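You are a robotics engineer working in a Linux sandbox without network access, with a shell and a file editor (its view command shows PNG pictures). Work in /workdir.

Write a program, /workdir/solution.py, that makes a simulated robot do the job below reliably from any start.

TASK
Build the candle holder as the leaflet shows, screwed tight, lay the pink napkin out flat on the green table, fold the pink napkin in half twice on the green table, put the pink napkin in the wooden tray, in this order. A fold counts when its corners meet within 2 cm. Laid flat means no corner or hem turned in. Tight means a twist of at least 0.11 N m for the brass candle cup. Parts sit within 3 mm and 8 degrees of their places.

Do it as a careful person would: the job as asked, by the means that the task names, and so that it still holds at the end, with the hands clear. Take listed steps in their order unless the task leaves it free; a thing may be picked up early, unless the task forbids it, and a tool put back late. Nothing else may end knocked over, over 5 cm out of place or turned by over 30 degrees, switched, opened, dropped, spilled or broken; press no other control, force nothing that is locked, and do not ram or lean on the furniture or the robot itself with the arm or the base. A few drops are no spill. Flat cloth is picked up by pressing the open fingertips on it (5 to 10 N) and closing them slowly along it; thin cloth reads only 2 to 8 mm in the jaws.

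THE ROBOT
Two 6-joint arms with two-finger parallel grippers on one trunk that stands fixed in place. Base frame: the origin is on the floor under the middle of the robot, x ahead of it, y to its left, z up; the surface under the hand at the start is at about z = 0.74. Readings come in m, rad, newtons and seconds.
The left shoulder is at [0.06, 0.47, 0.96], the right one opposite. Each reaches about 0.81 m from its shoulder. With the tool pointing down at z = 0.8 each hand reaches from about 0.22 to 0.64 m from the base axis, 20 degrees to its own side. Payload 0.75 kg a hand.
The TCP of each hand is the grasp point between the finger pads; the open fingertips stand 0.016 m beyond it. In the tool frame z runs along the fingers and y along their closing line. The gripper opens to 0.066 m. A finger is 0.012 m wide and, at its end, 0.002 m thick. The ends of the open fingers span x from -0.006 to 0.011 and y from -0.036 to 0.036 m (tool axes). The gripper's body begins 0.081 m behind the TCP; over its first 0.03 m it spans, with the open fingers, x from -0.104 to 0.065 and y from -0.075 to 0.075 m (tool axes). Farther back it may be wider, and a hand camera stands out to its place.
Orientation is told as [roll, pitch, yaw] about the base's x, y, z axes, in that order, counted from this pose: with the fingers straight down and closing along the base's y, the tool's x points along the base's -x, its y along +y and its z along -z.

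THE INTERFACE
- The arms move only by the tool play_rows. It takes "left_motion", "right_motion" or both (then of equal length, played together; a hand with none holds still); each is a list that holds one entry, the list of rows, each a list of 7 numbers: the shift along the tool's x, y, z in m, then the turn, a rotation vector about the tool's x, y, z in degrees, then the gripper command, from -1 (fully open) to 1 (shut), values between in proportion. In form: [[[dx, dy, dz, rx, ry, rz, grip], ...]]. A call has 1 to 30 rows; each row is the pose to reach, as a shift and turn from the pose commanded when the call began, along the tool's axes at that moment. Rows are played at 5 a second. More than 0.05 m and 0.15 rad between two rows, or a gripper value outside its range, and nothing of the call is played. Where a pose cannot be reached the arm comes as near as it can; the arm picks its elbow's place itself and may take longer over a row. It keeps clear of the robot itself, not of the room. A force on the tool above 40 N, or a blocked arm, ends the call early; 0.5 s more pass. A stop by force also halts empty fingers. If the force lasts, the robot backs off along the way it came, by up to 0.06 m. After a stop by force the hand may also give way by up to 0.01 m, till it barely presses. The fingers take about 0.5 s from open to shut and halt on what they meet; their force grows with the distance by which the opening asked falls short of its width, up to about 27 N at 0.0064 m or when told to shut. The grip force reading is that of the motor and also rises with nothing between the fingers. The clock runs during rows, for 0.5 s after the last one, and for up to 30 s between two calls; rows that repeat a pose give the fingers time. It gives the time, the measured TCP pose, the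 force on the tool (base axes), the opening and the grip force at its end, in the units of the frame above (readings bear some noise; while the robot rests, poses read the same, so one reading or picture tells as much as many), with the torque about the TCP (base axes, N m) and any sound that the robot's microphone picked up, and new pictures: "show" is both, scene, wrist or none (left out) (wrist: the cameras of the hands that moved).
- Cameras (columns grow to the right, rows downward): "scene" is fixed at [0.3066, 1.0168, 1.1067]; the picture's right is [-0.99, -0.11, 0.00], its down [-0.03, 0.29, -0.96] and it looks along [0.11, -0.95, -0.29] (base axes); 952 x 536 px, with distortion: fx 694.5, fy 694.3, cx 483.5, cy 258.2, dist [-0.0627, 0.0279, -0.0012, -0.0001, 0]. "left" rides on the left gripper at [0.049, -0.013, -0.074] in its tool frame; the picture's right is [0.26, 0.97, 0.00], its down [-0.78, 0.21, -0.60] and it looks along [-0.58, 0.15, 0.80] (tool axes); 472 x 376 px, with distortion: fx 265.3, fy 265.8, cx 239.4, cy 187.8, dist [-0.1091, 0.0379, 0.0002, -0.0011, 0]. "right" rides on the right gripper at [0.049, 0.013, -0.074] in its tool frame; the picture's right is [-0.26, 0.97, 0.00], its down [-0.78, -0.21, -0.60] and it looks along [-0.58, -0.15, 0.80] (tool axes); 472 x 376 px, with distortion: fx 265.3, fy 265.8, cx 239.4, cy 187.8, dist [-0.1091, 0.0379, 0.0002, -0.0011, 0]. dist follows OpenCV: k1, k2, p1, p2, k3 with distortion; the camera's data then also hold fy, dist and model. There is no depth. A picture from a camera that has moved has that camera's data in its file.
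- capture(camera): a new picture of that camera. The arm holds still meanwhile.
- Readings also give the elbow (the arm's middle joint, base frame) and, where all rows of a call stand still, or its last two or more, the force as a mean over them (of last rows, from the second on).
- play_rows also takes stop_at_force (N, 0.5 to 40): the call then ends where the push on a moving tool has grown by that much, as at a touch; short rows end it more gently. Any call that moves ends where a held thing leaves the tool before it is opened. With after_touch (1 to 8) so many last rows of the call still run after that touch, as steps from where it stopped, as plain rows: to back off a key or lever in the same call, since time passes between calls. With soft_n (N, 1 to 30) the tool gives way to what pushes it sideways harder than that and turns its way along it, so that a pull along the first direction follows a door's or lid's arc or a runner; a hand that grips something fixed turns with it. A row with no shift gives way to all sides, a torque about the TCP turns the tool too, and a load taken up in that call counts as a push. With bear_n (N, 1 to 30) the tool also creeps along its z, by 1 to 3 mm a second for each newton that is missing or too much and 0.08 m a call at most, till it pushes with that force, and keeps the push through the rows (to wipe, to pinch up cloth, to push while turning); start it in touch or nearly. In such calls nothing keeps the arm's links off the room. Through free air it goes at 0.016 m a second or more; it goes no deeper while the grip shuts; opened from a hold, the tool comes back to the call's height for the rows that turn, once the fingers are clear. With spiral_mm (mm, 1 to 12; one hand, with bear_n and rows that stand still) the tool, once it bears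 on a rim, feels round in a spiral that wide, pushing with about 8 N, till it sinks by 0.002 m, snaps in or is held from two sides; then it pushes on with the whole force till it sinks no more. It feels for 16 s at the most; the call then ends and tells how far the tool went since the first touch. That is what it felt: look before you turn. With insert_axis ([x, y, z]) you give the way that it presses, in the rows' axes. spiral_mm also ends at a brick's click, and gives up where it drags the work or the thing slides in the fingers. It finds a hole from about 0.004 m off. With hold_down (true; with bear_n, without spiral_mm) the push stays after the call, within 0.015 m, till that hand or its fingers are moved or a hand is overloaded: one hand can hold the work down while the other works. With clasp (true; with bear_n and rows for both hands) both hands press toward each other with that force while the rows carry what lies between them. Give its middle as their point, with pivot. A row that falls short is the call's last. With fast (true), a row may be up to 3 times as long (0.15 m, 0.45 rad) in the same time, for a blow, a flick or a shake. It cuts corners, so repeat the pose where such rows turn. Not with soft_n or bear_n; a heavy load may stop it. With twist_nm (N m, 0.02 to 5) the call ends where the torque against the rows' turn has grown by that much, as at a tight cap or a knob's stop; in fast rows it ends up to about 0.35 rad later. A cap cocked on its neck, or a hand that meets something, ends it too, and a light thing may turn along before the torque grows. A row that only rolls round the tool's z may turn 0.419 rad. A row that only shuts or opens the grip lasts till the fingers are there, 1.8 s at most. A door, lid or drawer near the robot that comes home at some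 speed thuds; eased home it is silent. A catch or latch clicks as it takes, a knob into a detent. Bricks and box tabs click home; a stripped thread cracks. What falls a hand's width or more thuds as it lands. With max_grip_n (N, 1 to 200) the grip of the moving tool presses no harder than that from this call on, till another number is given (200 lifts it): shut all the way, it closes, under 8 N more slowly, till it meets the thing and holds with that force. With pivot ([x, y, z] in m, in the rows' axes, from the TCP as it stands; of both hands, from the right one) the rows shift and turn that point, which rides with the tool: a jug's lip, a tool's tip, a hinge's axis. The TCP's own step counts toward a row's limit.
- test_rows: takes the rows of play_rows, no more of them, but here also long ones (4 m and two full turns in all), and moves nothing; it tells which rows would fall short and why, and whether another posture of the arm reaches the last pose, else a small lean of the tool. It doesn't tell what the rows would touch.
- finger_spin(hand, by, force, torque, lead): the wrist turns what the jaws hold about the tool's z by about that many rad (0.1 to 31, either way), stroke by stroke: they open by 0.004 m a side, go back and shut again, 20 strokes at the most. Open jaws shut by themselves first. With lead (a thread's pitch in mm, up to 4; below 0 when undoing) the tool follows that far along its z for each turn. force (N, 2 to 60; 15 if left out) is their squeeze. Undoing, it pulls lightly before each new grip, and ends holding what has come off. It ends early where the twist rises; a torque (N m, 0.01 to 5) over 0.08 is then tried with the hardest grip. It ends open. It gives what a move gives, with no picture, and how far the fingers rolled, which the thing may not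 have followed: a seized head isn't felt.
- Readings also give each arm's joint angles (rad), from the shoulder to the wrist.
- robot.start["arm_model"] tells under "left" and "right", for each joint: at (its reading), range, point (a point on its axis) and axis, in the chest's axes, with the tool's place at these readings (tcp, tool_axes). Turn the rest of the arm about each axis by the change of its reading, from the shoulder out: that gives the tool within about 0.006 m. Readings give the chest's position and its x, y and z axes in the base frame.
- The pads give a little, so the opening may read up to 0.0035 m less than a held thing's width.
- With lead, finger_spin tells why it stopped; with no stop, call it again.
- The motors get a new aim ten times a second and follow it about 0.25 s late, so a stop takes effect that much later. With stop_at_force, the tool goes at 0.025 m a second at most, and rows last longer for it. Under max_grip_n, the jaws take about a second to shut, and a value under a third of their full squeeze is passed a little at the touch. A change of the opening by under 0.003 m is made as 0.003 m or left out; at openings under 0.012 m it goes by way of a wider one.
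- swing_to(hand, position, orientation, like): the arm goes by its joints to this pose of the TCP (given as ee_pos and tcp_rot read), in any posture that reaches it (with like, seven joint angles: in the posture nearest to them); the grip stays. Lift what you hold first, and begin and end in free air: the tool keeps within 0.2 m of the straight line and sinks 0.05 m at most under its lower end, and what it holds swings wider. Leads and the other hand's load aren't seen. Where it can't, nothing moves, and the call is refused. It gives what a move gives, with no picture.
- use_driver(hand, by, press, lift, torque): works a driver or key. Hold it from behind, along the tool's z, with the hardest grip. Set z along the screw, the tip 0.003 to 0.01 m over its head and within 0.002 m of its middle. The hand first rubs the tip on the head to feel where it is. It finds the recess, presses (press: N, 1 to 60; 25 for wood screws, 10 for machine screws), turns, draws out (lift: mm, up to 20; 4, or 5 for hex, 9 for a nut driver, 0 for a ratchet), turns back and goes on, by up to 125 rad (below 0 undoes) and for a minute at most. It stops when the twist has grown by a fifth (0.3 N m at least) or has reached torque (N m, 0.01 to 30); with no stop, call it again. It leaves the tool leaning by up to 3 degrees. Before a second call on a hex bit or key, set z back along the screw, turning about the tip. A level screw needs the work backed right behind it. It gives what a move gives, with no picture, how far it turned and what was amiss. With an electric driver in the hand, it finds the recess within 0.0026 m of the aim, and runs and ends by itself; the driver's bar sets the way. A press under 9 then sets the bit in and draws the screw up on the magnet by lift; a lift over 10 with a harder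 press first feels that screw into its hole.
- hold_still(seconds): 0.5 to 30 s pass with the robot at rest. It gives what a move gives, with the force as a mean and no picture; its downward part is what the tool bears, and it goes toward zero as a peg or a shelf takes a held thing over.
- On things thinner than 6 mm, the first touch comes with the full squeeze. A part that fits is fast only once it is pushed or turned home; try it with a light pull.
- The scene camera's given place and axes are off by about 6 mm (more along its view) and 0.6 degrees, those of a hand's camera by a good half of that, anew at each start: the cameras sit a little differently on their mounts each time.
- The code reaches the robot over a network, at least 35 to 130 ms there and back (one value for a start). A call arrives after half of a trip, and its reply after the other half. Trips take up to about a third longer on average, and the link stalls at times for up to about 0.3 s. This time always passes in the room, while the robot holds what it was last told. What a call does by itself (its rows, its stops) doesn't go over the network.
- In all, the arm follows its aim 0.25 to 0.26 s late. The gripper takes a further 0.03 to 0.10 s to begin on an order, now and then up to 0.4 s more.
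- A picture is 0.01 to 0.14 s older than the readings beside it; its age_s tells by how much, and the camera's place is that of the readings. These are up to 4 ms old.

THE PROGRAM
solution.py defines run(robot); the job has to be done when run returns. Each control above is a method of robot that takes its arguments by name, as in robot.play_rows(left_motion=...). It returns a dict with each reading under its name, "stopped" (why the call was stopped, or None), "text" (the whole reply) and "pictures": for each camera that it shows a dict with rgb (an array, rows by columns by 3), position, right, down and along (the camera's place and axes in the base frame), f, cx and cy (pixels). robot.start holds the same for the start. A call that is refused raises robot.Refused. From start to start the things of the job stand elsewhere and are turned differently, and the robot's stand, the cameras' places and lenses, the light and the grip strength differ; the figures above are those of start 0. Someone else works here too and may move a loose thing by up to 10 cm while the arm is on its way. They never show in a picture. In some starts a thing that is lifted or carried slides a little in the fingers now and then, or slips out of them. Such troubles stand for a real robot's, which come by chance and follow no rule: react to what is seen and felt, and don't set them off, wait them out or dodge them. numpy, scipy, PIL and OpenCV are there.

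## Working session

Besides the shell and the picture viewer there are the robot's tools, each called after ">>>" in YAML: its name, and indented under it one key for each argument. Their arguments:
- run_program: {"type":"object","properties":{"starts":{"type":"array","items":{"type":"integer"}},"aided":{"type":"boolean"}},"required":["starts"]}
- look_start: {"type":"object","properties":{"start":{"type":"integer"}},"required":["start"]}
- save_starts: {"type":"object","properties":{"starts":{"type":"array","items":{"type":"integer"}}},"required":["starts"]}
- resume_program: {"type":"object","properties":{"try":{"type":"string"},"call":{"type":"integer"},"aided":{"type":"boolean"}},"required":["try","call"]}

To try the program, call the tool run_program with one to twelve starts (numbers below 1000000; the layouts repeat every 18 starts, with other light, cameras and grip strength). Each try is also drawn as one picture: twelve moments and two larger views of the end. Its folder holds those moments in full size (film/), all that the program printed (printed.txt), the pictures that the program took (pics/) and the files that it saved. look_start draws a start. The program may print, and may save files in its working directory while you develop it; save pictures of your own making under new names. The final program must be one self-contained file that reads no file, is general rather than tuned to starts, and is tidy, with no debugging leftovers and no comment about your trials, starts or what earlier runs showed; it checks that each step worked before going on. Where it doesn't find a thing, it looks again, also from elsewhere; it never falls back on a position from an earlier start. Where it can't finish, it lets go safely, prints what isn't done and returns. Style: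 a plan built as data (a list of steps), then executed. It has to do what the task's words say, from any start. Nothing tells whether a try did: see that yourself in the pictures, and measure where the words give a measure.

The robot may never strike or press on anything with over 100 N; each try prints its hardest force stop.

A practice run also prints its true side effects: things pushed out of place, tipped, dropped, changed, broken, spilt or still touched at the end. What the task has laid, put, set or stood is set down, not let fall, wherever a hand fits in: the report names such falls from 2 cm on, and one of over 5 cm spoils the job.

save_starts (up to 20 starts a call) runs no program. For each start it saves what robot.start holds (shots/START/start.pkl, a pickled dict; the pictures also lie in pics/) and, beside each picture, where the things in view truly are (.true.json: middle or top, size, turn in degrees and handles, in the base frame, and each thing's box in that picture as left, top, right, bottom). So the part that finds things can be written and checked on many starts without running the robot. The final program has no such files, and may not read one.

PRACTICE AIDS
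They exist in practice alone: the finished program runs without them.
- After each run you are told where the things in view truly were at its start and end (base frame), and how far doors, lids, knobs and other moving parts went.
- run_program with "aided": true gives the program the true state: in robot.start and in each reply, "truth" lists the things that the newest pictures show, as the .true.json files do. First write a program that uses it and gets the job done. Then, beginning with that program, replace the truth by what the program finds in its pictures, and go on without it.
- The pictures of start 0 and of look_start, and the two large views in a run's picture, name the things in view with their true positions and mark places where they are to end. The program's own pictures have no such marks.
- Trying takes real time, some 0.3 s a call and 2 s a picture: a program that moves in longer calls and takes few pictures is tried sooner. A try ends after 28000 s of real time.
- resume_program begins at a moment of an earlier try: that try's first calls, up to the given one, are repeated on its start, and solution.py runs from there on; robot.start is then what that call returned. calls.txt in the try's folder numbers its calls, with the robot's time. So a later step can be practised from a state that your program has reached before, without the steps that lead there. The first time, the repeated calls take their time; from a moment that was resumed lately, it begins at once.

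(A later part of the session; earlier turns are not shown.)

```bash
cd /workdir && cat src/55_holder.py
```

```text
# --------------------------------------------------------------------------------------------
# Building the candle holder
# --------------------------------------------------------------------------------------------

class Builder:
    """The left hand's work on the candle holder."""

    def __init__(self, body, room):
        self.body, self.room, self.arm = body, room, body.left
        self.held = None        # the part in the fingers
        self.middle = None      # the middle of its underside, in tool axes
        self.axis = None        # and its axis
        self.level = 0.0        # how much higher than it is the holder's place feels to the hand

    def go(self, *path, **options):
        return self.body.go(self.arm, *path, **options)

    def over(self, xy, height, rot):
        """The pose near this orientation that has the fingertips at this height over a place."""
        return self.arm.reaching(at(xy, height), rot) or (at(xy, height) - TIP * rot[:, 2], rot)

    def fly(self, pose, **options):
        """Take the empty hand over everything on the table to a pose."""
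        height = max(height for _, _, height in self.room.things()) + 0.035
        here = self.arm.pose
        if norm(pose[0][:2] - here[0][:2]) > 0.02 or norm(turn_of(pose[1] @ here[1].T)) > 0.3:
            if self.arm.tip[2] < TABLE_Z + height - 0.01:
                self.go(self.over(self.arm.tip, height, here[1]))
            self.body.travel({self.arm: raised(pose, max(0, TABLE_Z + height + TIP - pose[0][2]))}, **options)
        self.go(pose, **options)

    def crowding(self, part, pos, rot):
        """For poses with the fingers round a part: how hemmed in the hand is; infinite where it cannot go."""
        arm = self.arm
        outward = 0.015 * unit((pos - arm.shoulder) * [1, 1, 0])
        hand = [hand_box((pos, rot)), Box(pos + rot @ [0.003, 0, 0], rot, (0.012, part.gap / 2 + 0.008, TIP)),
                Box(pos + rot @ [0, 0, -0.05], rot, (0.03, part.gap / 2 + 0.022, 0.034))]
        open_to_it = arm.reaches(pos, rot) & arm.reaches(pos + outward + 0.04 * UP, rot) & (hand[0].gap(TABLE) > 0)
        cost = np.where(open_to_it, 0.1 * arm.wrist(pos, rot)[:, 5] ** 2, np.inf)
        for box in self.room.boxes(part):
            cost += 400 * np.maximum(0.012 - np.min([own.gap(box) for own in hand], 0), 0)
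        return cost

    def grasp_pose(self, part, xy, view=None):
        """The most upright pose that has the fingertips down round a standing part, clear of its neighbours."""
        yaws, leans = np.meshgrid(np.radians(np.arange(-90, 91, 10)), np.arange(-10, 17) * 0.05)
        rot = np.array([attitude(self.arm.bearing(xy) + yaw, lean) for yaw, lean in zip(yaws.flat, leans.flat)])
        pos = at(xy, part.ledge + 0.005) - rot @ [0.001, 0, TIP - 0.005]
        cost = self.crowding(part, pos, rot) + 6 * np.abs(leans).ravel()
        if view and part.ledge == 0:
            tips = [at(xy) + rot @ [x, y * part.gap / 2, 0] for x in (-0.008, 0, 0.012) for y in (-1.1, -0.9, 0.9, 1.1)]
            cost += 3 * view.sample(is_cloth(view.tint).astype(np.float32), np.array(tips)).mean(0)
        return cheapest(cost, pos, rot, "the " + part.name + " is out of reach")

    def search(self, part):
        """Look for a part over the whole left half of the table."""
        views = []
        for x, y, yaw in ((0.28, 0.40, -0.3), (0.42, 0.42, -1.0), (0.42, 0.25, -0.2), (0.30, 0.18, -0.6), (0.36, 0.05, 0.2)):
            self.fly(self.over((x, y), 0.22, attitude(yaw)), grip=-1)
            views.append(self.body.view(self.arm))
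        xy, fit = find_part(views, part.patch, (0.48, 0.22), 0.38, 0.003, others=self.room.others(part))
        say("W search", part.name, xy, fit)
        if fit < 0.3:
            raise Again("the " + part.name + " is not to be seen")
        self.room.places[part] = xy

    def sight(self, part):
        """Hover over a part until it is seen standing right under the hand. Returns the pose to take it in."""
        first, others = None, self.room.others(part)
        for _ in range(8):
            xy = self.room.places[part]
            rot = self.grasp_pose(part, xy, first)[1]
            self.fly(self.over(xy, 0.11, rot), grip=-1)
            view = self.body.view(self.arm)
            found, fit = find_part([view], part.patch, xy, 0.015, others=others)
            if fit < 0.5:
                found, fit = find_part([view], part.patch, xy, 0.12, 0.002, others=others)
            axis = UP
            if fit > 0.35 and part.profile:
                found, axis, fit = find_stance(view, part, found, others)
            say("W sight", part.name, found, axis[2], round(fit, 2), true_of(self.body, part) - np.r_[found, 0])
            if fit < 0.35:
                self.search(part)
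                continue
            self.room.places[part] = found
            first = first if first and norm(found - xy) < 0.012 else view
            pose = self.grasp_pose(part, found, first)
            if norm(found - xy) < 0.012 and axis[2] == 0:
                self.stand_up(part, found, axis)
            elif norm(found - xy) < 0.012 and norm(turn_of(pose[1] @ rot.T)) < 0.4:
                return pose
        raise Again("the " + part.name + " is not where it was seen")

    def sink(self, pose, heights):
        """Come down to a pose by these heights over it, mending the hand's drift at each."""
        for height in heights:
            self.body.follow({self.arm: [between(self.arm.pose, raised(pose, height), 0.6), raised(pose, height)]})
        for _ in range(3):
            if norm((pose[0] - self.arm.pos)[:2]) > 0.0009:
                self.body.follow({self.arm: [raised(pose, heights[-1])]})

    def shut(self, part):
        """Shut the fingers on a part. Tells whether it is in them; if not, they open again."""
        arm = self.arm
        self.body.still([arm], [grip_for(width) for width in np.linspace(arm.width, part.width - 0.003, 4)[1:]] + [1])
        say("W grip", part.name, arm.width, arm.force)
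        if not -0.005 < arm.width - part.width < 0.003:
            self.body.still([arm], [grip_for(part.gap)])
            return False
        self.held = part
        return True

    def close_on(self, part, pose, above, hold, foot, axis):
        """From above a pose, feel for its ledge with the fingertips, rise by hold and grip the part."""
        arm, body = self.arm, self.body
        body.still([arm], [grip_for(part.gap)])
        self.sink(pose, [above - 0.005])
        self.go(raised(pose, 0.003), speed=0.05)
        body.follow({arm: [raised(pose, -0.001)] * 2}, press=2.0)
        level = arm.pos[2] - pose[0][2]
        say("W touch", part.name, arm.pos - pose[0], arm.force)
        if level > 0.007:
            self.go(raised(pose, above))
            raise Again("a finger came down on something beside the " + part.name)
        body.follow({arm: [raised(pose, level + hold * share) for share in (0, 0.4, 0.8, 1, 1, 1)]})
        if hold > 0.005:
            body.settle({arm: raised(pose, level + hold)}, within=0.0015, tries=2)
        self.note_hold(foot + level * UP, axis)
        if not self.shut(part):
            raise Again("the " + part.name + " is not in the fingers")

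    def note_hold(self, foot, axis):
        """Note how a part with this underside and axis sits between the fingers."""
        self.axis = unit(self.arm.rot.T @ axis * [1, 0, 1])
        self.middle = self.arm.rot.T @ (foot - self.arm.pos) * [1, 0, 1]

    def feel_prop(self, part, pose):
        """Creep down round a part that may lie on another. Returns how far over the pose the fingertips touch."""
        arm = self.arm
        self.body.still([arm], [grip_for(part.gap)])
        self.sink(pose, [0.035])
        self.body.still([arm], [arm.grip] * 13, bear_n=2)
        say("W prop", arm.pos - pose[0], arm.force)
        return max(arm.pos[2] - pose[0][2], 0)

    def take(self, part):
        """Find a part and grip it where it stands. Tells whether it sits straight between upright fingers."""
        pose, seen = self.sight(part), self.room.places[part]
        above = part.height - part.ledge + 0.012
        propped = not part.profile and any(norm(place - seen) < radius + part.radius - 0.005 for place, radius, _ in self.room.things(part))
        self.go(raised(pose, above + 0.024 * propped), grip=-1)
        view = self.body.view(self.arm)
        if part.profile:
            xy, _, fit = find_stance(view, part, seen, self.room.others(part))
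        else:
            xy, fit = find_part([view], part, seen, 0.012, base=0.01 * propped)
        say("W near", part.name, xy, round(fit, 2), xy - seen, true_of(self.body, part) - np.r_[xy, 0])
        if fit < 0.3 or norm(xy - seen) > 0.008:
            raise Again("the " + part.name + " has moved")
        pose = pose[0] + np.r_[xy - seen, 0], pose[1]
        prop = self.feel_prop(part, pose) if propped else 0.0
        self.close_on(part, raised(pose, prop), above, part.hold - part.ledge, at(xy, prop), UP)
        if part is CUP and self.axis[2] < -0.99:
            self.centre_grip()
        return self.axis[2] < -0.999 and not propped

    def centre_grip(self):
        """Grip the part anew where it stands, if it sits so near an edge of the pads that it could spring out."""
        arm, part, seen = self.arm, self.held, self.see_held()
        off, foot = (seen - self.middle)[0], arm.pos + arm.rot @ seen
        if abs(off) > 0.003:
            self.held = None
            self.body.still([arm], [grip_for(part.gap)])
            self.body.settle({arm: (arm.pos + off * arm.rot[:, 0] * [1, 1, 0], arm.rot)}, tries=2)
            self.note_hold(foot, UP)
            if not self.shut(part):
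                raise Again("the " + part.name + " is not in the fingers")

    def grips_lying(self, part, xy, axis):
        """The cost, position and orientation of grips on a lying part: aslant from its top end, or from above."""
        ways = [(1, 0.82), (1, 0.86), (1, 0.9), (1, 0.95), (-1, 0.6), (-1, 0.65), (-1, 0.7), (1, 0), (-1, 0)]
        rot = np.array([attitude(heading(-way * axis), way * lean) for way, lean in ways])
        grasp = at(xy, part.radius) + axis * (part.hold + 0.005 - part.height / 2)
        lowest = np.minimum(0.008 * rot[:, 2, :1], -0.002 * rot[:, 2, :1])
        pos = grasp - rot[:, :, 2] * (TIP + (part.radius + lowest) / rot[:, 2, 2:])
        return self.crowding(part, pos, rot) + [4 * abs(lean - 0.8 - 0.1 * way) for way, lean in ways], pos, rot

    def lay_handy(self, part):
        """Lay the held part down at the spot, and pointing the way, that best suit a grip aslant."""
        arm = self.arm
        poses = [(np.r_[xy, arm.pos[2]], attitude(arm.bearing(xy) + swing))
                 for xy in self.spots_near(part)[::6] for swing in np.arange(-2.45, 2.5, 0.35)]
        cost = [max(self.grips_lying(part, pos[:2], turn(UP * stray) @ rot @ self.axis)[0].min() for stray in (-0.15, 0.15))
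                for pos, rot in poses]
        pos, rot = map(np.array, zip(*poses))
        pose = cheapest(cost + self.crowding(part, pos, rot), pos, rot, "no free spot is in reach")
        height = max(height for _, _, height in self.room.things(part)) + 0.015
        self.carry(raised(arm.pose, height), speed=0.1)
        self.body.travel({arm: raised(pose, height)}, speed=0.15)
        self.check_held()
        self.carry(raised(pose, height), pose, speed=0.1)
        self.room.places[part] = pose[0][:2]
        self.let_go()

    def stand_up(self, part, xy, axis):
        """Grip a part that has fallen over and set it down upright; where the wrist cannot lean enough, only lay it anew."""
        arm = self.arm
        pose = cheapest(*self.grips_lying(part, xy, axis), "the " + part.name + " lies out of reach")
        self.fly(raised(pose, 0.045), grip=-1)
        seen, pointing, fit = find_stance(self.body.view(arm), part, xy, self.room.others(part))
        say("W lying", part.name, seen, pointing, fit, seen - xy, pose[1][:, 2])
        if norm(seen - xy) > 0.01 or pointing @ axis < 0.9:
            raise Again("the " + part.name + " does not lie as it seemed to")
        self.close_on(part, (pose[0] + np.r_[seen - xy, 0], pose[1]), 0.045, 0.0005, at(seen, part.radius) - axis * part.height / 2, axis)
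        if pose[1][2, 2] < -0.99:
            self.lay_handy(part)
        else:
            self.put_aside()

    def held_at(self):
        return self.arm.pos + self.arm.rot @ self.middle

    def see_held(self):
        """Where the held part seems to sit in the fingers, in tool axes."""
        thought = self.held_at()
        xy, fit = find_part([self.body.view(self.arm)], self.held, thought, 0.012, 0.0004, thought[2] - TABLE_Z)
        say("W hand", self.held.name, self.arm.rot.T @ np.r_[xy - thought[:2], 0], round(fit, 2))
        if fit < 0.3:
            raise Again("the " + self.held.name + " sits askew in the fingers")
        return self.middle + self.arm.rot.T @ np.r_[xy - thought[:2], 0] * [1, 0, 1]

    def holding(self, xy, base, yaw):
        """The pose that has the held part upright, with its underside at this height over a place."""
        rot = attitude(yaw)
        swing = np.cross(rot @ self.axis, UP)
        rot = turn(unit(swing) * math.asin(norm(swing))) @ rot
        return at(xy, base) - rot @ self.middle, rot

    def check_held(self):
        if self.arm.width < self.held.width - 0.005:
            part, self.held = self.held, None
            self.room.places[FOOT if part in self.room.built else part] = self.held_at()[:2]
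            raise Again("the " + part.name + " has slipped out")

    def carry(self, *path, **options):
        """Move with the held part, and make sure that it is still there."""
        for _ in range(3):
            stopped = self.go(*path, **options)
            self.check_held()
            if not stopped:
                return
            path = path[-1:]
        raise Again("the arm is held up")

    def bring(self, xy, base, yaw):
        """Carry the held part over whatever is in the way, to a height over a place."""
        arm, part, start = self.arm, self.held, self.held_at()
        radius = COLLAR.radius if part in self.room.built else max(part.radius, 0.045)
        line = np.linspace(start[:2], xy, 30)
        height = max([0.012] + [height + 0.012 for place, own, height in self.room.things(part)
                                if np.linalg.norm(line - place, axis=1).min() < own + radius])
        path = [self.holding(start, height, yaw_of(arm.rot)), self.holding(xy, height, yaw)]
        if (arm.rot @ self.axis)[2] > 0.9 and arm.follows(*path):
            self.carry(path[0], speed=0.08)
            self.carry(path[1], self.holding(xy, base, yaw), speed=0.15)
            return
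        height = max(height for _, _, height in self.room.things()) + 0.04
        self.carry(raised(arm.pose, height), speed=0.1)
        self.body.travel({arm: self.holding(xy, height, yaw)}, speed=0.15)
        self.check_held()
        self.carry(self.holding(xy, height, yaw), self.holding(xy, base, yaw), speed=0.1)

    def let_go(self):
        """Open the fingers a little and lift them off the part."""
        arm, part = self.arm, self.held
        self.body.follow({arm: [arm.pose] * 2})
        self.body.still([arm], [grip_for(width) for width in np.linspace(part.width, part.gap, 3)])
        self.held = None
        self.go(raised(arm.pose, part.height - part.hold + 0.015), speed=0.08)

    def put(self, spots):
        """Set the held part down at one of these spots, the earlier the better. Returns the table's felt height."""
        arm, part = self.arm, self.held
        yaws = np.radians(np.arange(-180, 180, 20))
        poses = [self.holding(xy, 0, arm.bearing(xy) + yaw) for xy in spots for yaw in yaws]
        pos, rot = map(np.array, zip(*poses))
        cost = self.crowding(part, pos, rot) + 0.03 * np.repeat(np.arange(len(spots)), len(yaws))
        pos, rot = cheapest(cost + 0.1 * np.abs(arm.wrist(pos, rot)[:, 5] - arm.q[5]), pos, rot, "no free spot is in reach")
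        xy, yaw = (pos + rot @ self.middle)[:2], yaw_of(rot)
        self.bring(xy, 0.012, yaw)
        self.carry(self.holding(xy, 0.002, yaw), speed=0.03)
        self.body.follow({arm: [self.holding(xy, -0.002, yaw)] * 2}, press=2.0)
        place = self.held_at()
        say("W put", part.name, place, arm.force, rot[:, 2])
        self.room.places[FOOT if part in self.room.built else part] = place[:2]
        self.let_go()
        return place[2] - TABLE_Z

    def spots_near(self, part):
        here, radius = self.held_at()[:2], COLLAR.radius if part in self.room.built else max(part.radius, 0.045)
        return self.room.free_spots(self.arm, part, radius, lambda xy: -np.linalg.norm(xy - here, axis=1))

    def put_aside(self):
        if self.held:
            self.put(self.spots_near(self.held))

    def put_down(self):
        """Lower a part that is still held till it rests, wherever that is, and let go of it."""
        if self.held:
            self.go(raised(self.arm.pose, TABLE_Z + 0.001 - self.arm.tip[2]), speed=0.025, stop_at_force=8)
            self.let_go()

    def sites(self, part):
        """Spots for the holder: as far from the napkin's side of the table as there is room."""
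        here = self.room.places[FOOT]
        return self.room.free_spots(self.arm, part, COLLAR.radius, lambda xy: xy[:, 1] - 0.25 * np.linalg.norm(xy - here, axis=1))

    def set_foot(self):
        self.take(FOOT)
        self.level = self.put(self.sites(FOOT))
        self.room.built.append(FOOT)

    def find_stud(self, part):
        """Find the stud by a part on it, from opposite sides so that the errors of the views cancel."""
        arm, base = self.arm, part.seat + self.level
        for _ in range(3):
            xy, views = self.room.places[FOOT], []
            self.fly(self.over(xy, max(0.105, base + part.height + 0.02), attitude(arm.bearing(xy) + math.pi / 2)), grip=-1)
            for swing in (0, math.pi):
                if swing:
                    self.body.roll(arm, swing)
                views.append(self.body.view(arm))
            (a, fit_a), (b, fit_b) = (find_part([view], part, xy, 0.02, 0.0005, base) for view in views)
            say("W stack", part.name, (a + b) / 2, a - b, round(min(fit_a, fit_b), 2), true_of(self.body, part) - np.r_[(a + b) / 2, 0])
            if min(fit_a, fit_b) > 0.5 and norm(a - b) < 0.008 and norm(a + b - 2 * xy) < 0.025:
                self.room.places[FOOT] = (a + b) / 2
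                return True
            xy, fit = find_part(views, part, xy, 0.13, 0.002, base)
            if fit < 0.4 or part not in self.room.built:
                return False
            self.room.places[FOOT] = xy
        return False

    def look_at_holder(self):
        """Find the holder anew, by the uppermost of its broad parts."""
        if not self.find_stud([part for part in self.room.built if not part.profile][-1]):
            raise Again("the holder is not to be seen")

    def holder_is_below(self):
        """Whether the holder shows past the held part."""
        part, covers = (COLLAR, (is_red, is_brass)) if COLLAR in self.room.built else (FOOT, (is_teal,))
        xy, fit = find_part([self.body.view(self.arm)], part, self.room.places[FOOT], 0.01, 0.002, part.seat + self.level, covers)
        say("W check", xy - self.room.places[FOOT], round(fit, 2))
        return fit > 0.25

    def over_stud(self, part):
        return norm(self.room.places[part] - self.room.places[FOOT]) < 0.01

    def enter(self, part, rim):
        """Take a part to the holder and start it over the stud's top or into the cup's mouth, at the height rim."""
        arm, body = self.arm, self.body
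        if not self.take(part):
            self.put_aside()
            self.take(part)
        seen = self.see_held()
        if part is not CANDLE:      # too little of it shows between the fingers
            self.middle = seen
        xy, start, rim = self.room.places[FOOT], self.held_at()[:2], rim + self.level
        yaw = arm.bearing(xy)
        self.bring(xy + min(0.11, norm(start - xy)) * unit(start - xy), rim + 0.02, yaw)
        if norm(self.see_held() - seen) > (0.009 if part is CANDLE else 0.003):
            raise Again("the " + part.name + " has shifted in the fingers")
        self.carry(self.holding(xy, rim + 0.02, yaw), speed=0.12)
        if not self.holder_is_below():
            raise Again("the holder has moved")
        pose = self.holding(xy, rim, yaw)
        self.sink(pose, [0.012, 0.007, 0.004])
        self.check_held()
        body.view(arm)
        say("W above", "true off", true_of(body, part) - true_of(body, FOOT) - np.r_[self.held_at()[:2] - xy, self.held_at()[2] - TABLE_Z - self.level], "believed", self.held_at() - at(xy, rim))
        self.carry(raised(pose, -0.006), speed=0.02, rest=1)
        say("W tried", self.held_at() - at(xy, rim), arm.force)
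        if self.held_at()[2] > TABLE_Z + rim - 0.003:
            body.still([arm], [1] * 5, bear_n=5, spiral_mm=4)
            say("W spiral", self.held_at() - at(xy, rim), arm.force)
        off = self.held_at() - at(xy, rim)
        if off[2] > -0.003 or norm(off[:2]) > 0.009 or (part is CUP and off[2] < -0.011):
            self.carry(raised(pose, 0.025), speed=0.05)
            raise Again("the " + part.name + " does not go on")

    def seat(self, part, rim):
        """Put a part on the holder, lower it until it rests, and see that it sits there."""
        if not self.over_stud(part):
            self.enter(part, rim)
            xy, yaw = self.held_at()[:2], yaw_of(self.arm.rot)
            self.carry(self.holding(xy, part.seat + self.level + 0.002, yaw), speed=0.04)
            self.body.follow({self.arm: [self.holding(xy, part.seat + self.level - 0.001, yaw)] * 2}, press=2.0)
            level = self.held_at()[2] - TABLE_Z - part.seat
            say("W seat", part.name, round(level - self.level, 4), round(level, 4), self.arm.force)
            if level - self.level > 0.006:
                self.carry(self.holding(xy, rim + self.level + 0.025, yaw), speed=0.04)
                raise Again("the " + part.name + " does not come to rest in its place")
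            self.room.places[FOOT] = self.room.places[part] = self.held_at()[:2]
            self.level = level
            self.let_go()
        if not self.find_stud(part):
            self.search(part)
            raise Again("the " + part.name + " is not in its place")
        self.room.built.append(part)

    def thread(self, part):
        self.seat(part, FOOT.height)

    def stand_candle(self):
        self.seat(CANDLE, CUP.seat + CUP.height)

    def bear_down(self, force):
        self.body.follow({self.arm: [self.arm.pose] * 2}, press=force)

    def grip_cup(self, xy):
        """With open fingers round the cup on its stud, take hold of it well above the dish."""
        pose = at(xy, self.level + CUP.seat + 0.002 + CUP.hold + TIP), attitude(yaw_of(self.arm.rot))
        self.body.settle({self.arm: pose}, tries=2)
        if self.shut(CUP):
            return
        self.look_at_holder()
        if norm(self.room.places[FOOT] - xy) > 0.008:
            self.room.places[CUP] = self.room.places[FOOT]
            raise Again("the holder has moved")
        self.search(CUP)
        raise Again("the candle cup has left the stud")

    def screw_cup(self):
        """Screw the cup down, bearing on it so that the foot does not turn along, until the twist is high."""
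        arm, body, turned, slipped = self.arm, self.body, 0.0, 0
        if self.over_stud(CUP):
            xy = self.room.places[FOOT]
            self.fly(self.over(xy, 0.105, attitude(arm.bearing(xy))), grip=grip_for(CUP.gap))
            self.grip_cup(xy)
            turned = 8.0
        else:
            self.enter(CUP, FOOT.height)
        for _ in range(18):
            if arm.q[5] < -1.7:
                self.held, xy = None, arm.pos[:2]
                self.room.places[FOOT] = self.room.places[CUP] = xy
                self.bear_down(0)
                body.still([arm], [grip_for(CUP.width + 0.01)] * 2)
                body.roll(arm, arm.q[5] - 2.6)
                self.grip_cup(xy)
            self.bear_down(6 if turned < 17 else 9)
            before = arm.q[5]
            stopped = body.roll(arm, min(2.2, arm.q[5] + 2.1), 0.12, twist_nm=0.08)
            turned += before - arm.q[5]
            body.view(arm)
            say("W turn", round(turned, 2), arm.torque[2], arm.force[2], round(arm.tip[2] - TABLE_Z, 4), true_of(body, CUP), [body.robot.truth.get(n, {}).get("yaw") for n in ("birch foot", "brass candle cup")])
            if stopped and turned > 8:
                self.bear_down(10)
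                stopped = body.roll(arm, 0.45, 0.03, twist_nm=0.16)
                body.view(arm)
                say("W tight", bool(stopped), arm.torque[2], arm.force[2], [body.robot.truth.get(n, {}).get("yaw") for n in ("birch foot", "brass candle cup")])
                slipped += turned > 17
                if (stopped or slipped == 3) and abs(arm.width - CUP.width) < 0.005:
                    break
        else:
            self.let_go()
            raise Failed("the candle cup does not get tight")
        self.bear_down(0)
        self.room.places[FOOT] = arm.pos[:2]
        self.room.built.append(CUP)
        self.note_hold(at(arm.pos, self.level), UP)

    def clear_holder(self):
        """Move the holder by its cup if that leaves more room for the napkin, and let go of it."""
        if self.held:
            sites = self.sites(CUP)
            if sites[0][1] > self.room.places[FOOT][1] + 0.03:
                self.level = self.put(sites)
            else:
                self.let_go()
        self.look_at_holder()

    def recover(self):
        """After a mishap, set down what is held and make sure where the holder stands."""
        self.put_aside()
        if self.room.built and not any(self.over_stud(part) for part in PARTS if part not in self.room.built):
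            self.look_at_holder()
```

```bash
cd /workdir && ls -d tries/058* runs/058* 2>/dev/null | head -20; ls | head -40; diff v/final_057.py v/final_058.py | head -80
```

```text
runs/058_start210
runs/058_start211
runs/058_start212
runs/058_start213
runs/058_start214
runs/058_start215
runs/058_start216
runs/058_start217
runs/058_start218
runs/058_start219
runs/058_start220
runs/058_start221
__pycache__
dev
pics
runs
shots
solution.py
src
start0
v
1716,1717c1716,1717
< def corner_pattern(steps, shifts):
<     """The redness of a flat corner at these distances from its hems, with the first white lines this far inside them."""
---
> def corner_patterns(steps):
>     """The redness of a flat corner at these distances from its hems, for each of the ways its white lines may run."""
1719,1720c1719,1721
<     lines = [np.clip(2.7 - np.abs((steps - shift + CHECK / 2) % CHECK - CHECK / 2) / 0.001, 0, 1) for shift in shifts]
<     return cv2.GaussianBlur((np.outer(inside, inside) * (1 - 0.55 * np.maximum.outer(*lines))).astype(np.float32), (0, 0), 1.2)
---
>     lines = [np.clip(2.7 - np.abs((steps - shift + CHECK / 2) % CHECK - CHECK / 2) / 0.001, 0, 1) for shift in (0.0008, 0.005)]
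>     return [cv2.GaussianBlur((np.outer(inside, inside) * (1 - 0.55 * np.maximum.outer(a, b))).astype(np.float32), (0, 0), 1.2)
>             for a in lines for b in lines]
1734a1736
>         self.views = views
1834c1836
<         patterns = [corner_pattern(steps, shifts) for shifts in itertools.product((0.0008, 0.005), repeat=2)]
---
>         patterns = corner_patterns(steps)
1851a1854,1869
>     def stagger(self, way, floor=0.0):
>         """How far the uppermost layer's corner stands back or up from the tip of the layers that points this way."""
>         xy, first, second = self.meeting(int((self.rim @ way).argmax()), 20, 75)
>         steps, patterns, fits = 0.001 * np.arange(-22, 64), corner_patterns(0.001 * np.arange(40)), []
>         places = xy + steps[:, None, None] * first + steps[:, None] * second
>         for height in np.arange(0, 0.036, 0.002):
>             points = np.dstack([places, np.full(places.shape[:2], TABLE_Z + floor + height)])
>             reds = np.clip([view.sample(view.tint, points)[..., 0] for view in self.views], 0, 0.55)
>             seen = np.array([view.sample(view.free.astype(np.float32), points) > 0.99 for view in self.views])
>             reds = np.where(seen, reds, (reds * seen).sum(0) / np.maximum(seen.sum(0), 1)).astype(np.float32)
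>             scores = np.array([[cv2.matchTemplate(red, pattern, cv2.TM_CCOEFF_NORMED) for red in reds] for pattern in patterns])
>             scores = scores.mean(1).max(0)
>             i, j = np.unravel_index(scores.argmax(), scores.shape)
>             fits.append((scores.max(), norm([steps[i], steps[j], height])))
>         return max(fits)[1]
> 
1915c1933
< MOST_SWEEPS = 44        # before the work on the napkin is given up
---
> MOST_SWEEPS = 21        # before the work on the napkin is given up
1969c1987
<         return np.clip(0.0006 * (self.rounds - 4), 0, 0.006)
---
>         return np.clip(0.0004 * (self.rounds - 5), 0, 0.006)
1974c1992
<         return np.clip((self.refolds - 1) / 6, 0, 1)
---
>         return np.clip((self.refolds - 3) / 8, 0, 1)
2451c2469
<         napkin, lenience = self.napkin, self.lenience
---
>         napkin, lenience, way = self.napkin, self.lenience, -toward(self.closed)
2454c2472
<                 and napkin.is_sharp(-toward(self.closed), 1, 0.58 - 0.3 * lenience)):
---
>                 and napkin.is_sharp(way, 1, 0.58 - 0.3 * lenience) and napkin.stagger(way) < 0.015 + 0.005 * lenience):
2497a2516,2519
>         self.check_tray(poses[-1][arm][0][:2])
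> 
>     def check_tray(self, closed):
>         """Make sure that the napkin lies in the tray and is still folded, with its closed corner about at this place."""
2499c2521
<         self.napkin = Napkin(views, centre)
---
>         self.napkin = napkin = Napkin(views, centre)
2501,2502c2523,2525
<         spare = self.napkin.sizes - SIDE / 2
<         if self.room.within_tray(self.napkin.rim) < -0.006 or spare.max() > 0.025 or spare.sum() > 0.0255 + 0.012 * self.lenience:
---
>         spare, lenience = napkin.sizes - SIDE / 2, self.lenience
>         if (self.room.within_tray(napkin.rim) < -0.006 or spare.max() > 0.025 or spare.sum() > 0.0255 + 0.012 * lenience
>                 or napkin.stagger(unit(napkin.centre - closed), TRAY_FLOOR) > 0.018 + 0.005 * lenience):
```

```bash
cd /workdir && for s in 213 216 218 220; do d=$(find . -maxdepth 3 -type d -name "058_start$s" | head -1); echo "== $d"; cat $d/printed.txt | cut -c1-160 | head -30; wc -l $d/calls.txt; done; sed -n 2545,2621p solution.py
```

```text
== ./runs/058_start213
screw the candle cup tight: the candle cup has moved
screw the candle cup tight: the candle cup is not where it was seen
screw the candle cup tight: the candle cup is not where it was seen
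screw the candle cup tight: the candle cup is not where it was seen
screw the candle cup tight: the candle cup is not where it was seen
screw the candle cup tight: the candle cup is not where it was seen
screw the candle cup tight: the candle cup is not where it was seen
screw the candle cup tight: the candle cup is not where it was seen
Not done: screw the candle cup tight; move the holder out of the way; stand the candle in its cup; find room for the napkin; lay the napkin out flat; fold the n
1195 ./runs/058_start213/calls.txt
== ./runs/058_start216
screw the candle cup tight: the candle cup has slipped out
screw the candle cup tight: the candle cup has left the stud
screw the candle cup tight: the candle cup is out of reach
Not done: screw the candle cup tight; move the holder out of the way; stand the candle in its cup; find room for the napkin; lay the napkin out flat; fold the n
270 ./runs/058_start216/calls.txt
== ./runs/058_start218
screw the candle cup tight: the candle cup has left the stud
screw the candle cup tight: the candle cup is out of reach
Not done: screw the candle cup tight; move the holder out of the way; stand the candle in its cup; find room for the napkin; lay the napkin out flat; fold the n
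278 ./runs/058_start218/calls.txt
== ./runs/058_start220
put the drip dish on the stud: the drip dish has moved
screw the candle cup tight: the candle cup does not go on
screw the candle cup tight: the arm is held up
screw the candle cup tight: the arm is held up
screw the candle cup tight: the arm is held up
screw the candle cup tight: the arm is held up
screw the candle cup tight: the arm is held up
screw the candle cup tight: the arm is held up
screw the candle cup tight: the arm is held up
set the part in the hand aside: the arm is held up
set the part in the hand aside: the arm is held up
Not done: screw the candle cup tight; move the holder out of the way; stand the candle in its cup; find room for the napkin; lay the napkin out flat; fold the n
245 ./runs/058_start220/calls.txt

@dataclasses.dataclass(eq=False)
class Step:
    """One step of the job. Its action checks its own result and raises if that is amiss."""

    name: str
    action: object
    recover: object = None  # what is done before another try
    undone: str = None      # the step to go back to when the work so far no longer holds
    tries: int = 8


def make_plan(builder, folder):
    build, relook, flat = builder.recover, folder.recover, "lay the napkin out flat"
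    return [Step("find the napkin", folder.find_napkin),
            Step("pull the napkin off the parts", folder.uncover, relook),
            Step("set the foot where there is room", builder.set_foot, build),
            Step("find the stud", builder.look_at_holder, build),
            Step("put the leaf collar on the stud", functools.partial(builder.thread, COLLAR), build),
            Step("put the berry ring on the stud", functools.partial(builder.thread, RING), build),
            Step("put the drip dish on the stud", functools.partial(builder.thread, DISH), build),
            Step("screw the candle cup tight", builder.screw_cup, build),
            Step("move the holder out of the way", builder.clear_holder, build),
            Step("stand the candle in its cup", builder.stand_candle, build),
            Step("find room for the napkin", folder.choose_site, relook),
            Step(flat, folder.lay_flat, folder.let_go, tries=MOST_SWEEPS // 2),
            Step("fold the napkin in half", folder.fold_once, relook, flat, MOST_SWEEPS // 3),
            Step("fold the napkin in half again", folder.fold_again, relook, flat, MOST_SWEEPS // 3),
            Step("find the tray", folder.find_tray),
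            Step("put the napkin in the tray", folder.put_in_tray, relook, flat, MOST_SWEEPS // 5)]


def make_ending(builder, folder):
    """The steps that leave the hands empty and clear, however far the job has got."""
    return [Step("set the part in the hand aside", builder.put_aside, tries=2),
            Step("let go of the part", builder.put_down, tries=2),
            Step("let go of the napkin", folder.let_go, tries=2),
            Step("take the hands clear", functools.partial(park, builder.body), tries=2)]


def execute(plan):
    """Do the steps in their order, trying again after a mishap. Returns the names of those that are not done."""
    names, mishaps, index, mend = [step.name for step in plan], dict.fromkeys(plan, 0), 0, None
    while index < len(plan):
        step = plan[index]
        try:
            try:
                if mend:
                    mend()
                step.action()
            except (ValueError, IndexError, cv2.error) as error:
                raise Again("the pictures make no sense") from error
            index, mend = index + 1, None
        except Failed as trouble:
            print(f"{step.name}: {trouble}")
            mishaps[step] += 1
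            if not isinstance(trouble, Again) or mishaps[step] == step.tries:
                break
            if isinstance(trouble, Undone):
                index, mend = names.index(step.undone), None
            else:
                mend = step.recover
    return names[index:]


def run(robot):
    body = Body(robot)
    try:
        room = Room(*calibrate(body))
    except Failed as trouble:
        print("Nothing is done:", trouble)
        return
    builder, folder = Builder(body, room), Folder(body, room)
    left = execute(make_plan(builder, folder))
    for step in make_ending(builder, folder):
        left += execute([step])
    print("Not done: " + "; ".join(left) if left else "All is done.")
```

```bash
cd /workdir && ls runs/058_start220 runs/058_start216 | head -40; sed -n 165,245p runs/058_start220/calls.txt | cut -c1-220
```

```text
runs/058_start216:
calls.txt
film
film.png
pics
printed.txt
solution.py

runs/058_start220:
calls.txt
film
film.png
pics
printed.txt
solution.py
165 197.7 s play_rows
166 201.9 s play_rows
167 202.7 s play_rows
168 203.7 s play_rows
169 204.6 s play_rows
170 206.0 s play_rows
171 206.9 s play_rows
172 207.9 s play_rows
173 210.9 s play_rows
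174 211.6 s play_rows
175 211.7 s capture
176 213.8 s play_rows
177 213.9 s capture
178 216.6 s play_rows
179 217.4 s play_rows
180 217.4 s capture
181 218.7 s play_rows
182 218.8 s capture
183 220.0 s play_rows
184 221.0 s play_rows
185 222.1 s play_rows
186 223.1 s play_rows
187 224.9 s play_rows
188 225.6 s play_rows
189 227.4 s play_rows
190 227.5 s capture
191 228.7 s play_rows
192 229.4 s play_rows
193 230.2 s play_rows
194 231.7 s play_rows
195 231.8 s capture
196 232.7 s play_rows
197 235.1 s play_rows
198 235.1 s capture
199 236.9 s play_rows
200 236.9 s capture
201 237.9 s play_rows
202 238.9 s play_rows
203 239.8 s play_rows
204 240.6 s play_rows
205 241.4 s play_rows
206 242.7 s play_rows
207 259.5 s play_rows
208 260.7 s play_rows
209 261.6 s play_rows
210 263.6 s play_rows
211 264.8 s play_rows
212 266.0 s play_rows
213 267.4 s play_rows
214 268.8 s play_rows
215 270.2 s play_rows
216 271.1 s play_rows
217 272.6 s play_rows
218 273.7 s play_rows
219 274.8 s play_rows
220 276.1 s play_rows
221 277.4 s play_rows
222 278.7 s play_rows
223 280.1 s play_rows
224 281.5 s play_rows
225 282.9 s play_rows
226 283.8 s play_rows
227 285.3 s play_rows
228 286.4 s play_rows
229 287.6 s play_rows
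230 288.9 s play_rows
231 290.2 s play_rows
232 291.5 s play_rows
233 292.9 s play_rows
234 294.3 s play_rows
235 295.6 s play_rows
236 296.6 s play_rows
237 298.1 s play_rows
238 299.2 s play_rows
239 300.3 s play_rows
240 301.6 s play_rows
241 302.5 s play_rows
242 304.1 s play_rows
243 305.2 s play_rows
244 306.1 s play_rows
245 307.7 s play_rows
```

```bash
cd /workdir && sed -n 185,270p runs/058_start216/calls.txt | cut -c1-200; echo ======; sed -n 195,250p runs/058_start218/calls.txt | cut -c1-200; grep -n "^CUP\|^DISH\|^FOOT\|^RING\|^COLLAR\|^CANDLE" -A2 solution.py | head -40
```

```text
185 251.2 s play_rows
186 251.3 s capture
187 252.7 s play_rows
188 252.8 s capture
189 254.1 s play_rows
190 255.1 s play_rows
191 256.6 s play_rows
192 257.6 s play_rows
193 259.4 s play_rows
194 260.3 s play_rows
195 261.1 s play_rows
196 262.8 s play_rows
197 262.9 s capture
198 264.8 s play_rows
199 268.9 s play_rows
200 270.1 s play_rows
201 271.2 s play_rows
202 272.2 s play_rows
203 273.7 s play_rows
204 274.7 s play_rows
205 275.7 s play_rows
206 277.0 s play_rows
207 277.8 s play_rows
208 277.9 s capture
209 279.4 s play_rows
210 279.5 s capture
211 280.9 s play_rows
212 281.9 s play_rows
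213 282.8 s play_rows
214 283.6 s play_rows
215 284.4 s play_rows
216 285.9 s play_rows
217 286.9 s play_rows
218 288.7 s play_rows
219 289.6 s play_rows
220 290.4 s play_rows
221 292.6 s play_rows
222 292.7 s capture
223 294.9 s play_rows
224 295.8 s play_rows
225 296.6 s play_rows
226 298.5 s play_rows
227 298.6 s capture
228 299.8 s play_rows
229 301.6 s play_rows
230 301.8 s capture
231 303.7 s play_rows
232 303.8 s capture
233 304.9 s play_rows
234 305.9 s play_rows
235 307.0 s play_rows
236 307.8 s play_rows
237 309.3 s play_rows
238 310.3 s play_rows
239 311.3 s play_rows
240 312.2 s play_rows
241 313.6 s play_rows
242 314.9 s play_rows
243 315.9 s play_rows
244 318.9 s play_rows
245 319.8 s play_rows
246 319.9 s capture
247 322.1 s play_rows
248 322.3 s capture
249 326.4 s play_rows
250 327.3 s play_rows
251 327.4 s capture
252 329.4 s play_rows
253 330.2 s play_rows
254 330.4 s capture
255 332.4 s play_rows
256 333.2 s play_rows
257 333.4 s capture
258 334.8 s play_rows
259 335.6 s play_rows
260 335.9 s capture
261 338.0 s play_rows
262 338.8 s play_rows
263 338.9 s capture
264 341.4 s play_rows
265 342.2 s play_rows
266 342.3 s capture
267 344.6 s play_rows
268 344.7 s capture
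269 345.8 s play_rows
270 350.0 s play_rows
======
195 239.7 s play_rows
196 241.6 s play_rows
197 241.7 s capture
198 243.6 s play_rows
199 243.7 s capture
200 244.8 s play_rows
201 245.9 s play_rows
202 246.9 s play_rows
203 247.7 s play_rows
204 248.6 s play_rows
205 250.0 s play_rows
206 262.6 s play_rows
207 263.7 s play_rows
208 271.5 s play_rows
209 272.6 s play_rows
210 273.8 s play_rows
211 276.8 s play_rows
212 277.7 s play_rows
213 278.5 s play_rows
214 280.2 s play_rows
215 281.2 s play_rows
216 282.3 s play_rows
217 284.6 s play_rows
218 285.5 s play_rows
219 285.6 s capture
220 287.8 s play_rows
221 288.0 s capture
222 291.1 s play_rows
223 292.0 s play_rows
224 292.1 s capture
225 294.0 s play_rows
226 295.0 s play_rows
227 295.2 s capture
228 297.2 s play_rows
229 298.1 s play_rows
230 298.2 s capture
231 299.7 s play_rows
232 300.5 s play_rows
233 300.6 s capture
234 302.7 s play_rows
235 303.6 s play_rows
236 303.7 s capture
237 307.1 s play_rows
238 307.9 s play_rows
239 308.1 s capture
240 310.4 s play_rows
241 310.6 s capture
242 314.1 s play_rows
243 315.0 s play_rows
244 315.1 s capture
245 317.5 s play_rows
246 318.3 s play_rows
247 318.4 s capture
248 320.3 s play_rows
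249 321.1 s play_rows
250 321.3 s capture
1002:FOOT = Part("birch foot", 0.047, 0.059, 0.0, 0.006, 0.03, 0.024, 0.024,
1003-            is_birch, [(0.024, 0.008, 0.044)], [(0.024, 0.046, 0.058)])
1004:COLLAR = Part("leaf collar", 0.056, 0.012, 0.024, 0.018, 0.028, 0.005, 0.005,
1005-              is_teal, [(0.005, 0.0, 0.042)], [(0.005, 0.044, 0.066)])
1006:RING = Part("berry ring", 0.03, 0.012, 0.036, 0.058, OPENING, 0.0, 0.0,
1007-            is_red, [(0.007, 0.015, 0.029)], [(0.012, 0.0, 0.009), (0.006, 0.03, 0.04)])
1008:DISH = Part("drip dish", 0.027, 0.011, 0.048, 0.054, OPENING, 0.0, 0.0,
1009-            is_brass, [(0.001, 0.008, 0.027), (0.011, 0.012, 0.027)], [(0.006, 0.034, 0.044)])
1010:CUP = Part("candle cup", 0.014, 0.03, 0.05, 0.028, 0.044, 0.0, 0.015,
1011-           is_brass, [(0.001, 0.0, 0.0085), (0.011, 0.0, 0.014), (0.03, 0.008, 0.014)], [(0.016, 0.022, 0.034)],
1012-           [(0.0, 0.008), (0.0099, 0.008), (0.01, 0.014), (0.03, 0.014)])
1013:CANDLE = Part("candle", 0.0105, 0.075, 0.06, 0.021, 0.038, 0.0, 0.032,
1014-              is_red, [(h, 0.0, 0.0105) for h in (0.022, 0.045, 0.067)], [(0.055, 0.014, 0.03)],
1015-              [(0.0, 0.009), (0.0015, 0.0105), (0.067, 0.0105), (0.072, 0.007), (0.075, 0.002)])
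```

```bash
cd /workdir && ls runs/058_start220/pics | tail -12; ls runs/058_start216/pics | grep png | tail -24 | tr '\n' ' '; ls runs/058_start218/pics | grep png | tail -20 | tr '\n' ' '; ls runs/058_start213/pics | grep png | wc -l; grep -n "def go" -A32 solution.py | sed -n 1,50p; grep -n "def follow(" -A45 solution.py
```

```text
209_left.json
209_left.png
211_left.json
211_left.png
220_left.json
220_left.png
225_left.json
225_left.png
228_left.json
228_left.png
230_left.json
230_left.png
175_left.png 186_left.png 190_left.png 192_left.png 209_left.png 212_left.png 215_left.png 217_left.png 227_left.png 239_left.png 241_left.png 254_left.png 259_left.png 262_left.png 264_left.png 279_left.png 281_left.png 285_left.png 288_left.png 291_left.png 294_left.png 297_left.png 300_left.png 303_left.png 254_left.png 258_left.png 261_left.png 264_left.png 267_left.png 270_left.png 274_left.png 276_left.png 279_left.png 282_left.png 285_left.png 289_left.png 292_left.png 295_left.png 298_left.png 301_left.png 304_left.png 308_left.png 311_left.png 314_left.png 392
514:    def go(self, arm, *path, **options):
515-        return self.move({arm: path}, **options)
516-
517-    def still(self, arms, grips, **options):
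518-        """Rows that only work the fingers."""
519-        return self.play({arm: [[0, 0, 0, 0, 0, 0, grip] for grip in grips] for arm in arms}, **options)
520-
521-    def roll(self, arm, angle, step=0.4, grip=None, **options):
522-        """Turn only the last joint, by this much a row."""
523-        count = math.ceil(abs(angle) / step)
524-        arm.aim = arm.aim - np.r_[np.zeros(5), angle]
525-        grip = arm.grip if grip is None else grip
526-        return self.play({arm: [[0, 0, 0, 0, 0, math.degrees(angle) * (k + 1) / count, grip] for k in range(count)]}, **options)
527-
528-    def settle(self, goals, within=0.001, tries=4):
529-        """Bring arms to their poses against the friction of their joints."""
530-        for _ in range(tries):
531-            off = {arm: [pose] for arm, pose in goals.items()
532-                   if norm(pose[0] - arm.pos) > within or norm(turn_of(pose[1] @ arm.rot.T)) > 12 * within}
533-            if not off:
534-                return True
535-            self.move(off, speed=0.1)
536-        return False
537-
538-
539-# --------------------------------------------------------------------------------------------
540-# Planning how the hands hold cloth
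541-# --------------------------------------------------------------------------------------------
542-
543-LEANS = np.arange(-1.2, 1.21, 0.1)
544-LEANED = np.array([attitude(0, lean) for lean in LEANS])
545-
546-
--
1227:    def go(self, *path, **options):
1228-        return self.body.go(self.arm, *path, **options)
1229-
1230-    def over(self, xy, height, rot):
1231-        """The pose near this orientation that has the fingertips at this height over a place."""
1232-        return self.arm.reaching(at(xy, height), rot) or (at(xy, height) - TIP * rot[:, 2], rot)
1233-
1234-    def fly(self, pose, **options):
1235-        """Take the empty hand over everything on the table to a pose."""
1236-        height = max(height for _, _, height in self.room.things()) + 0.035
1237-        here = self.arm.pose
1238-        if norm(pose[0][:2] - here[0][:2]) > 0.02 or norm(turn_of(pose[1] @ here[1].T)) > 0.3:
1239-            if self.arm.tip[2] < TABLE_Z + height - 0.01:
1240-                self.go(self.over(self.arm.tip, height, here[1]))
1241-            self.body.travel({self.arm: raised(pose, max(0, TABLE_Z + height + TIP - pose[0][2]))}, **options)
1242-        self.go(pose, **options)
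464:    def follow(self, poses, grip=None, press=0.0, **options):
465-        """Move arms together through their poses, one a row. Grip and press are numbers or lists by row, for all or by arm."""
466-        def by_row(values, arm):
467-            return np.resize(values[arm] if isinstance(values, dict) else values, total)[part]
468-
469-        total = len(next(iter(poses.values())))
470-        size = math.ceil(total / math.ceil(total / 20))
471-        for first in range(0, total, size):
472-            part = slice(first, first + size)
473-            rows = {arm: arm.rows(own[part], by_row(arm.grip if grip is None else grip, arm), by_row(press, arm))
474-                    for arm, own in poses.items()}
475-            stopped = self.play(halved(rows), **options)
476-            if stopped:
477-                return stopped
478-            for arm, own in poses.items():
479-                if not arm.load.any():
480-                    arm.lead = np.clip(arm.aim + arm.lead - arm.q, -arm.STICK, arm.STICK)
481-                goal = own[part][-1]
482-                if norm(goal[0] - arm.pos) > 0.03 or norm(turn_of(goal[1] @ arm.rot.T)) > 0.2:
483-                    arm.slacken()
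484-                    stopped = "the arm falls short"
485-            if stopped:
486-                return stopped
487-        return None
488-
489-    def move(self, paths, speed=0.2, rest=0, **options):
490-        """Move arms together along straight legs through their lists of poses, equal in number."""
491-        poses = {arm: [] for arm in paths}
492-        last = {arm: arm.pose for arm in paths}
493-        for leg in zip(*paths.values()):
494-            goal = dict(zip(paths, leg))
495-            count = max(max(norm(goal[arm][0] - last[arm][0]) * 5 / speed,
496-                            norm(turn_of(goal[arm][1] @ last[arm][1].T)) / 0.11) for arm in paths)
497-            count = max(1, math.ceil(count))
498-            for arm in paths:
499-                poses[arm] += [between(last[arm], goal[arm], (k + 1) / count) for k in range(count)]
500-            last = goal
501-        return self.follow({arm: own + own[-1:] * rest for arm, own in poses.items()}, **options)
502-
503-    def travel(self, goals, speed=0.25, **options):
504-        """Move arms through free air to their poses, however far their wrists have to turn."""
505-        starts = {arm: arm.pose for arm in goals}
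506-        shares = np.linspace(0, 1, 9)
507-        paths = {arm: [arm.glide(starts[arm], goals[arm], share) for share in shares] for arm in goals}
508-        step = max(max(norm(b[0] - a[0]) * 5 / speed, norm(turn_of(b[1] @ a[1].T)) / 0.135)
509-                   for path in paths.values() for a, b in zip(path, path[1:]))
```

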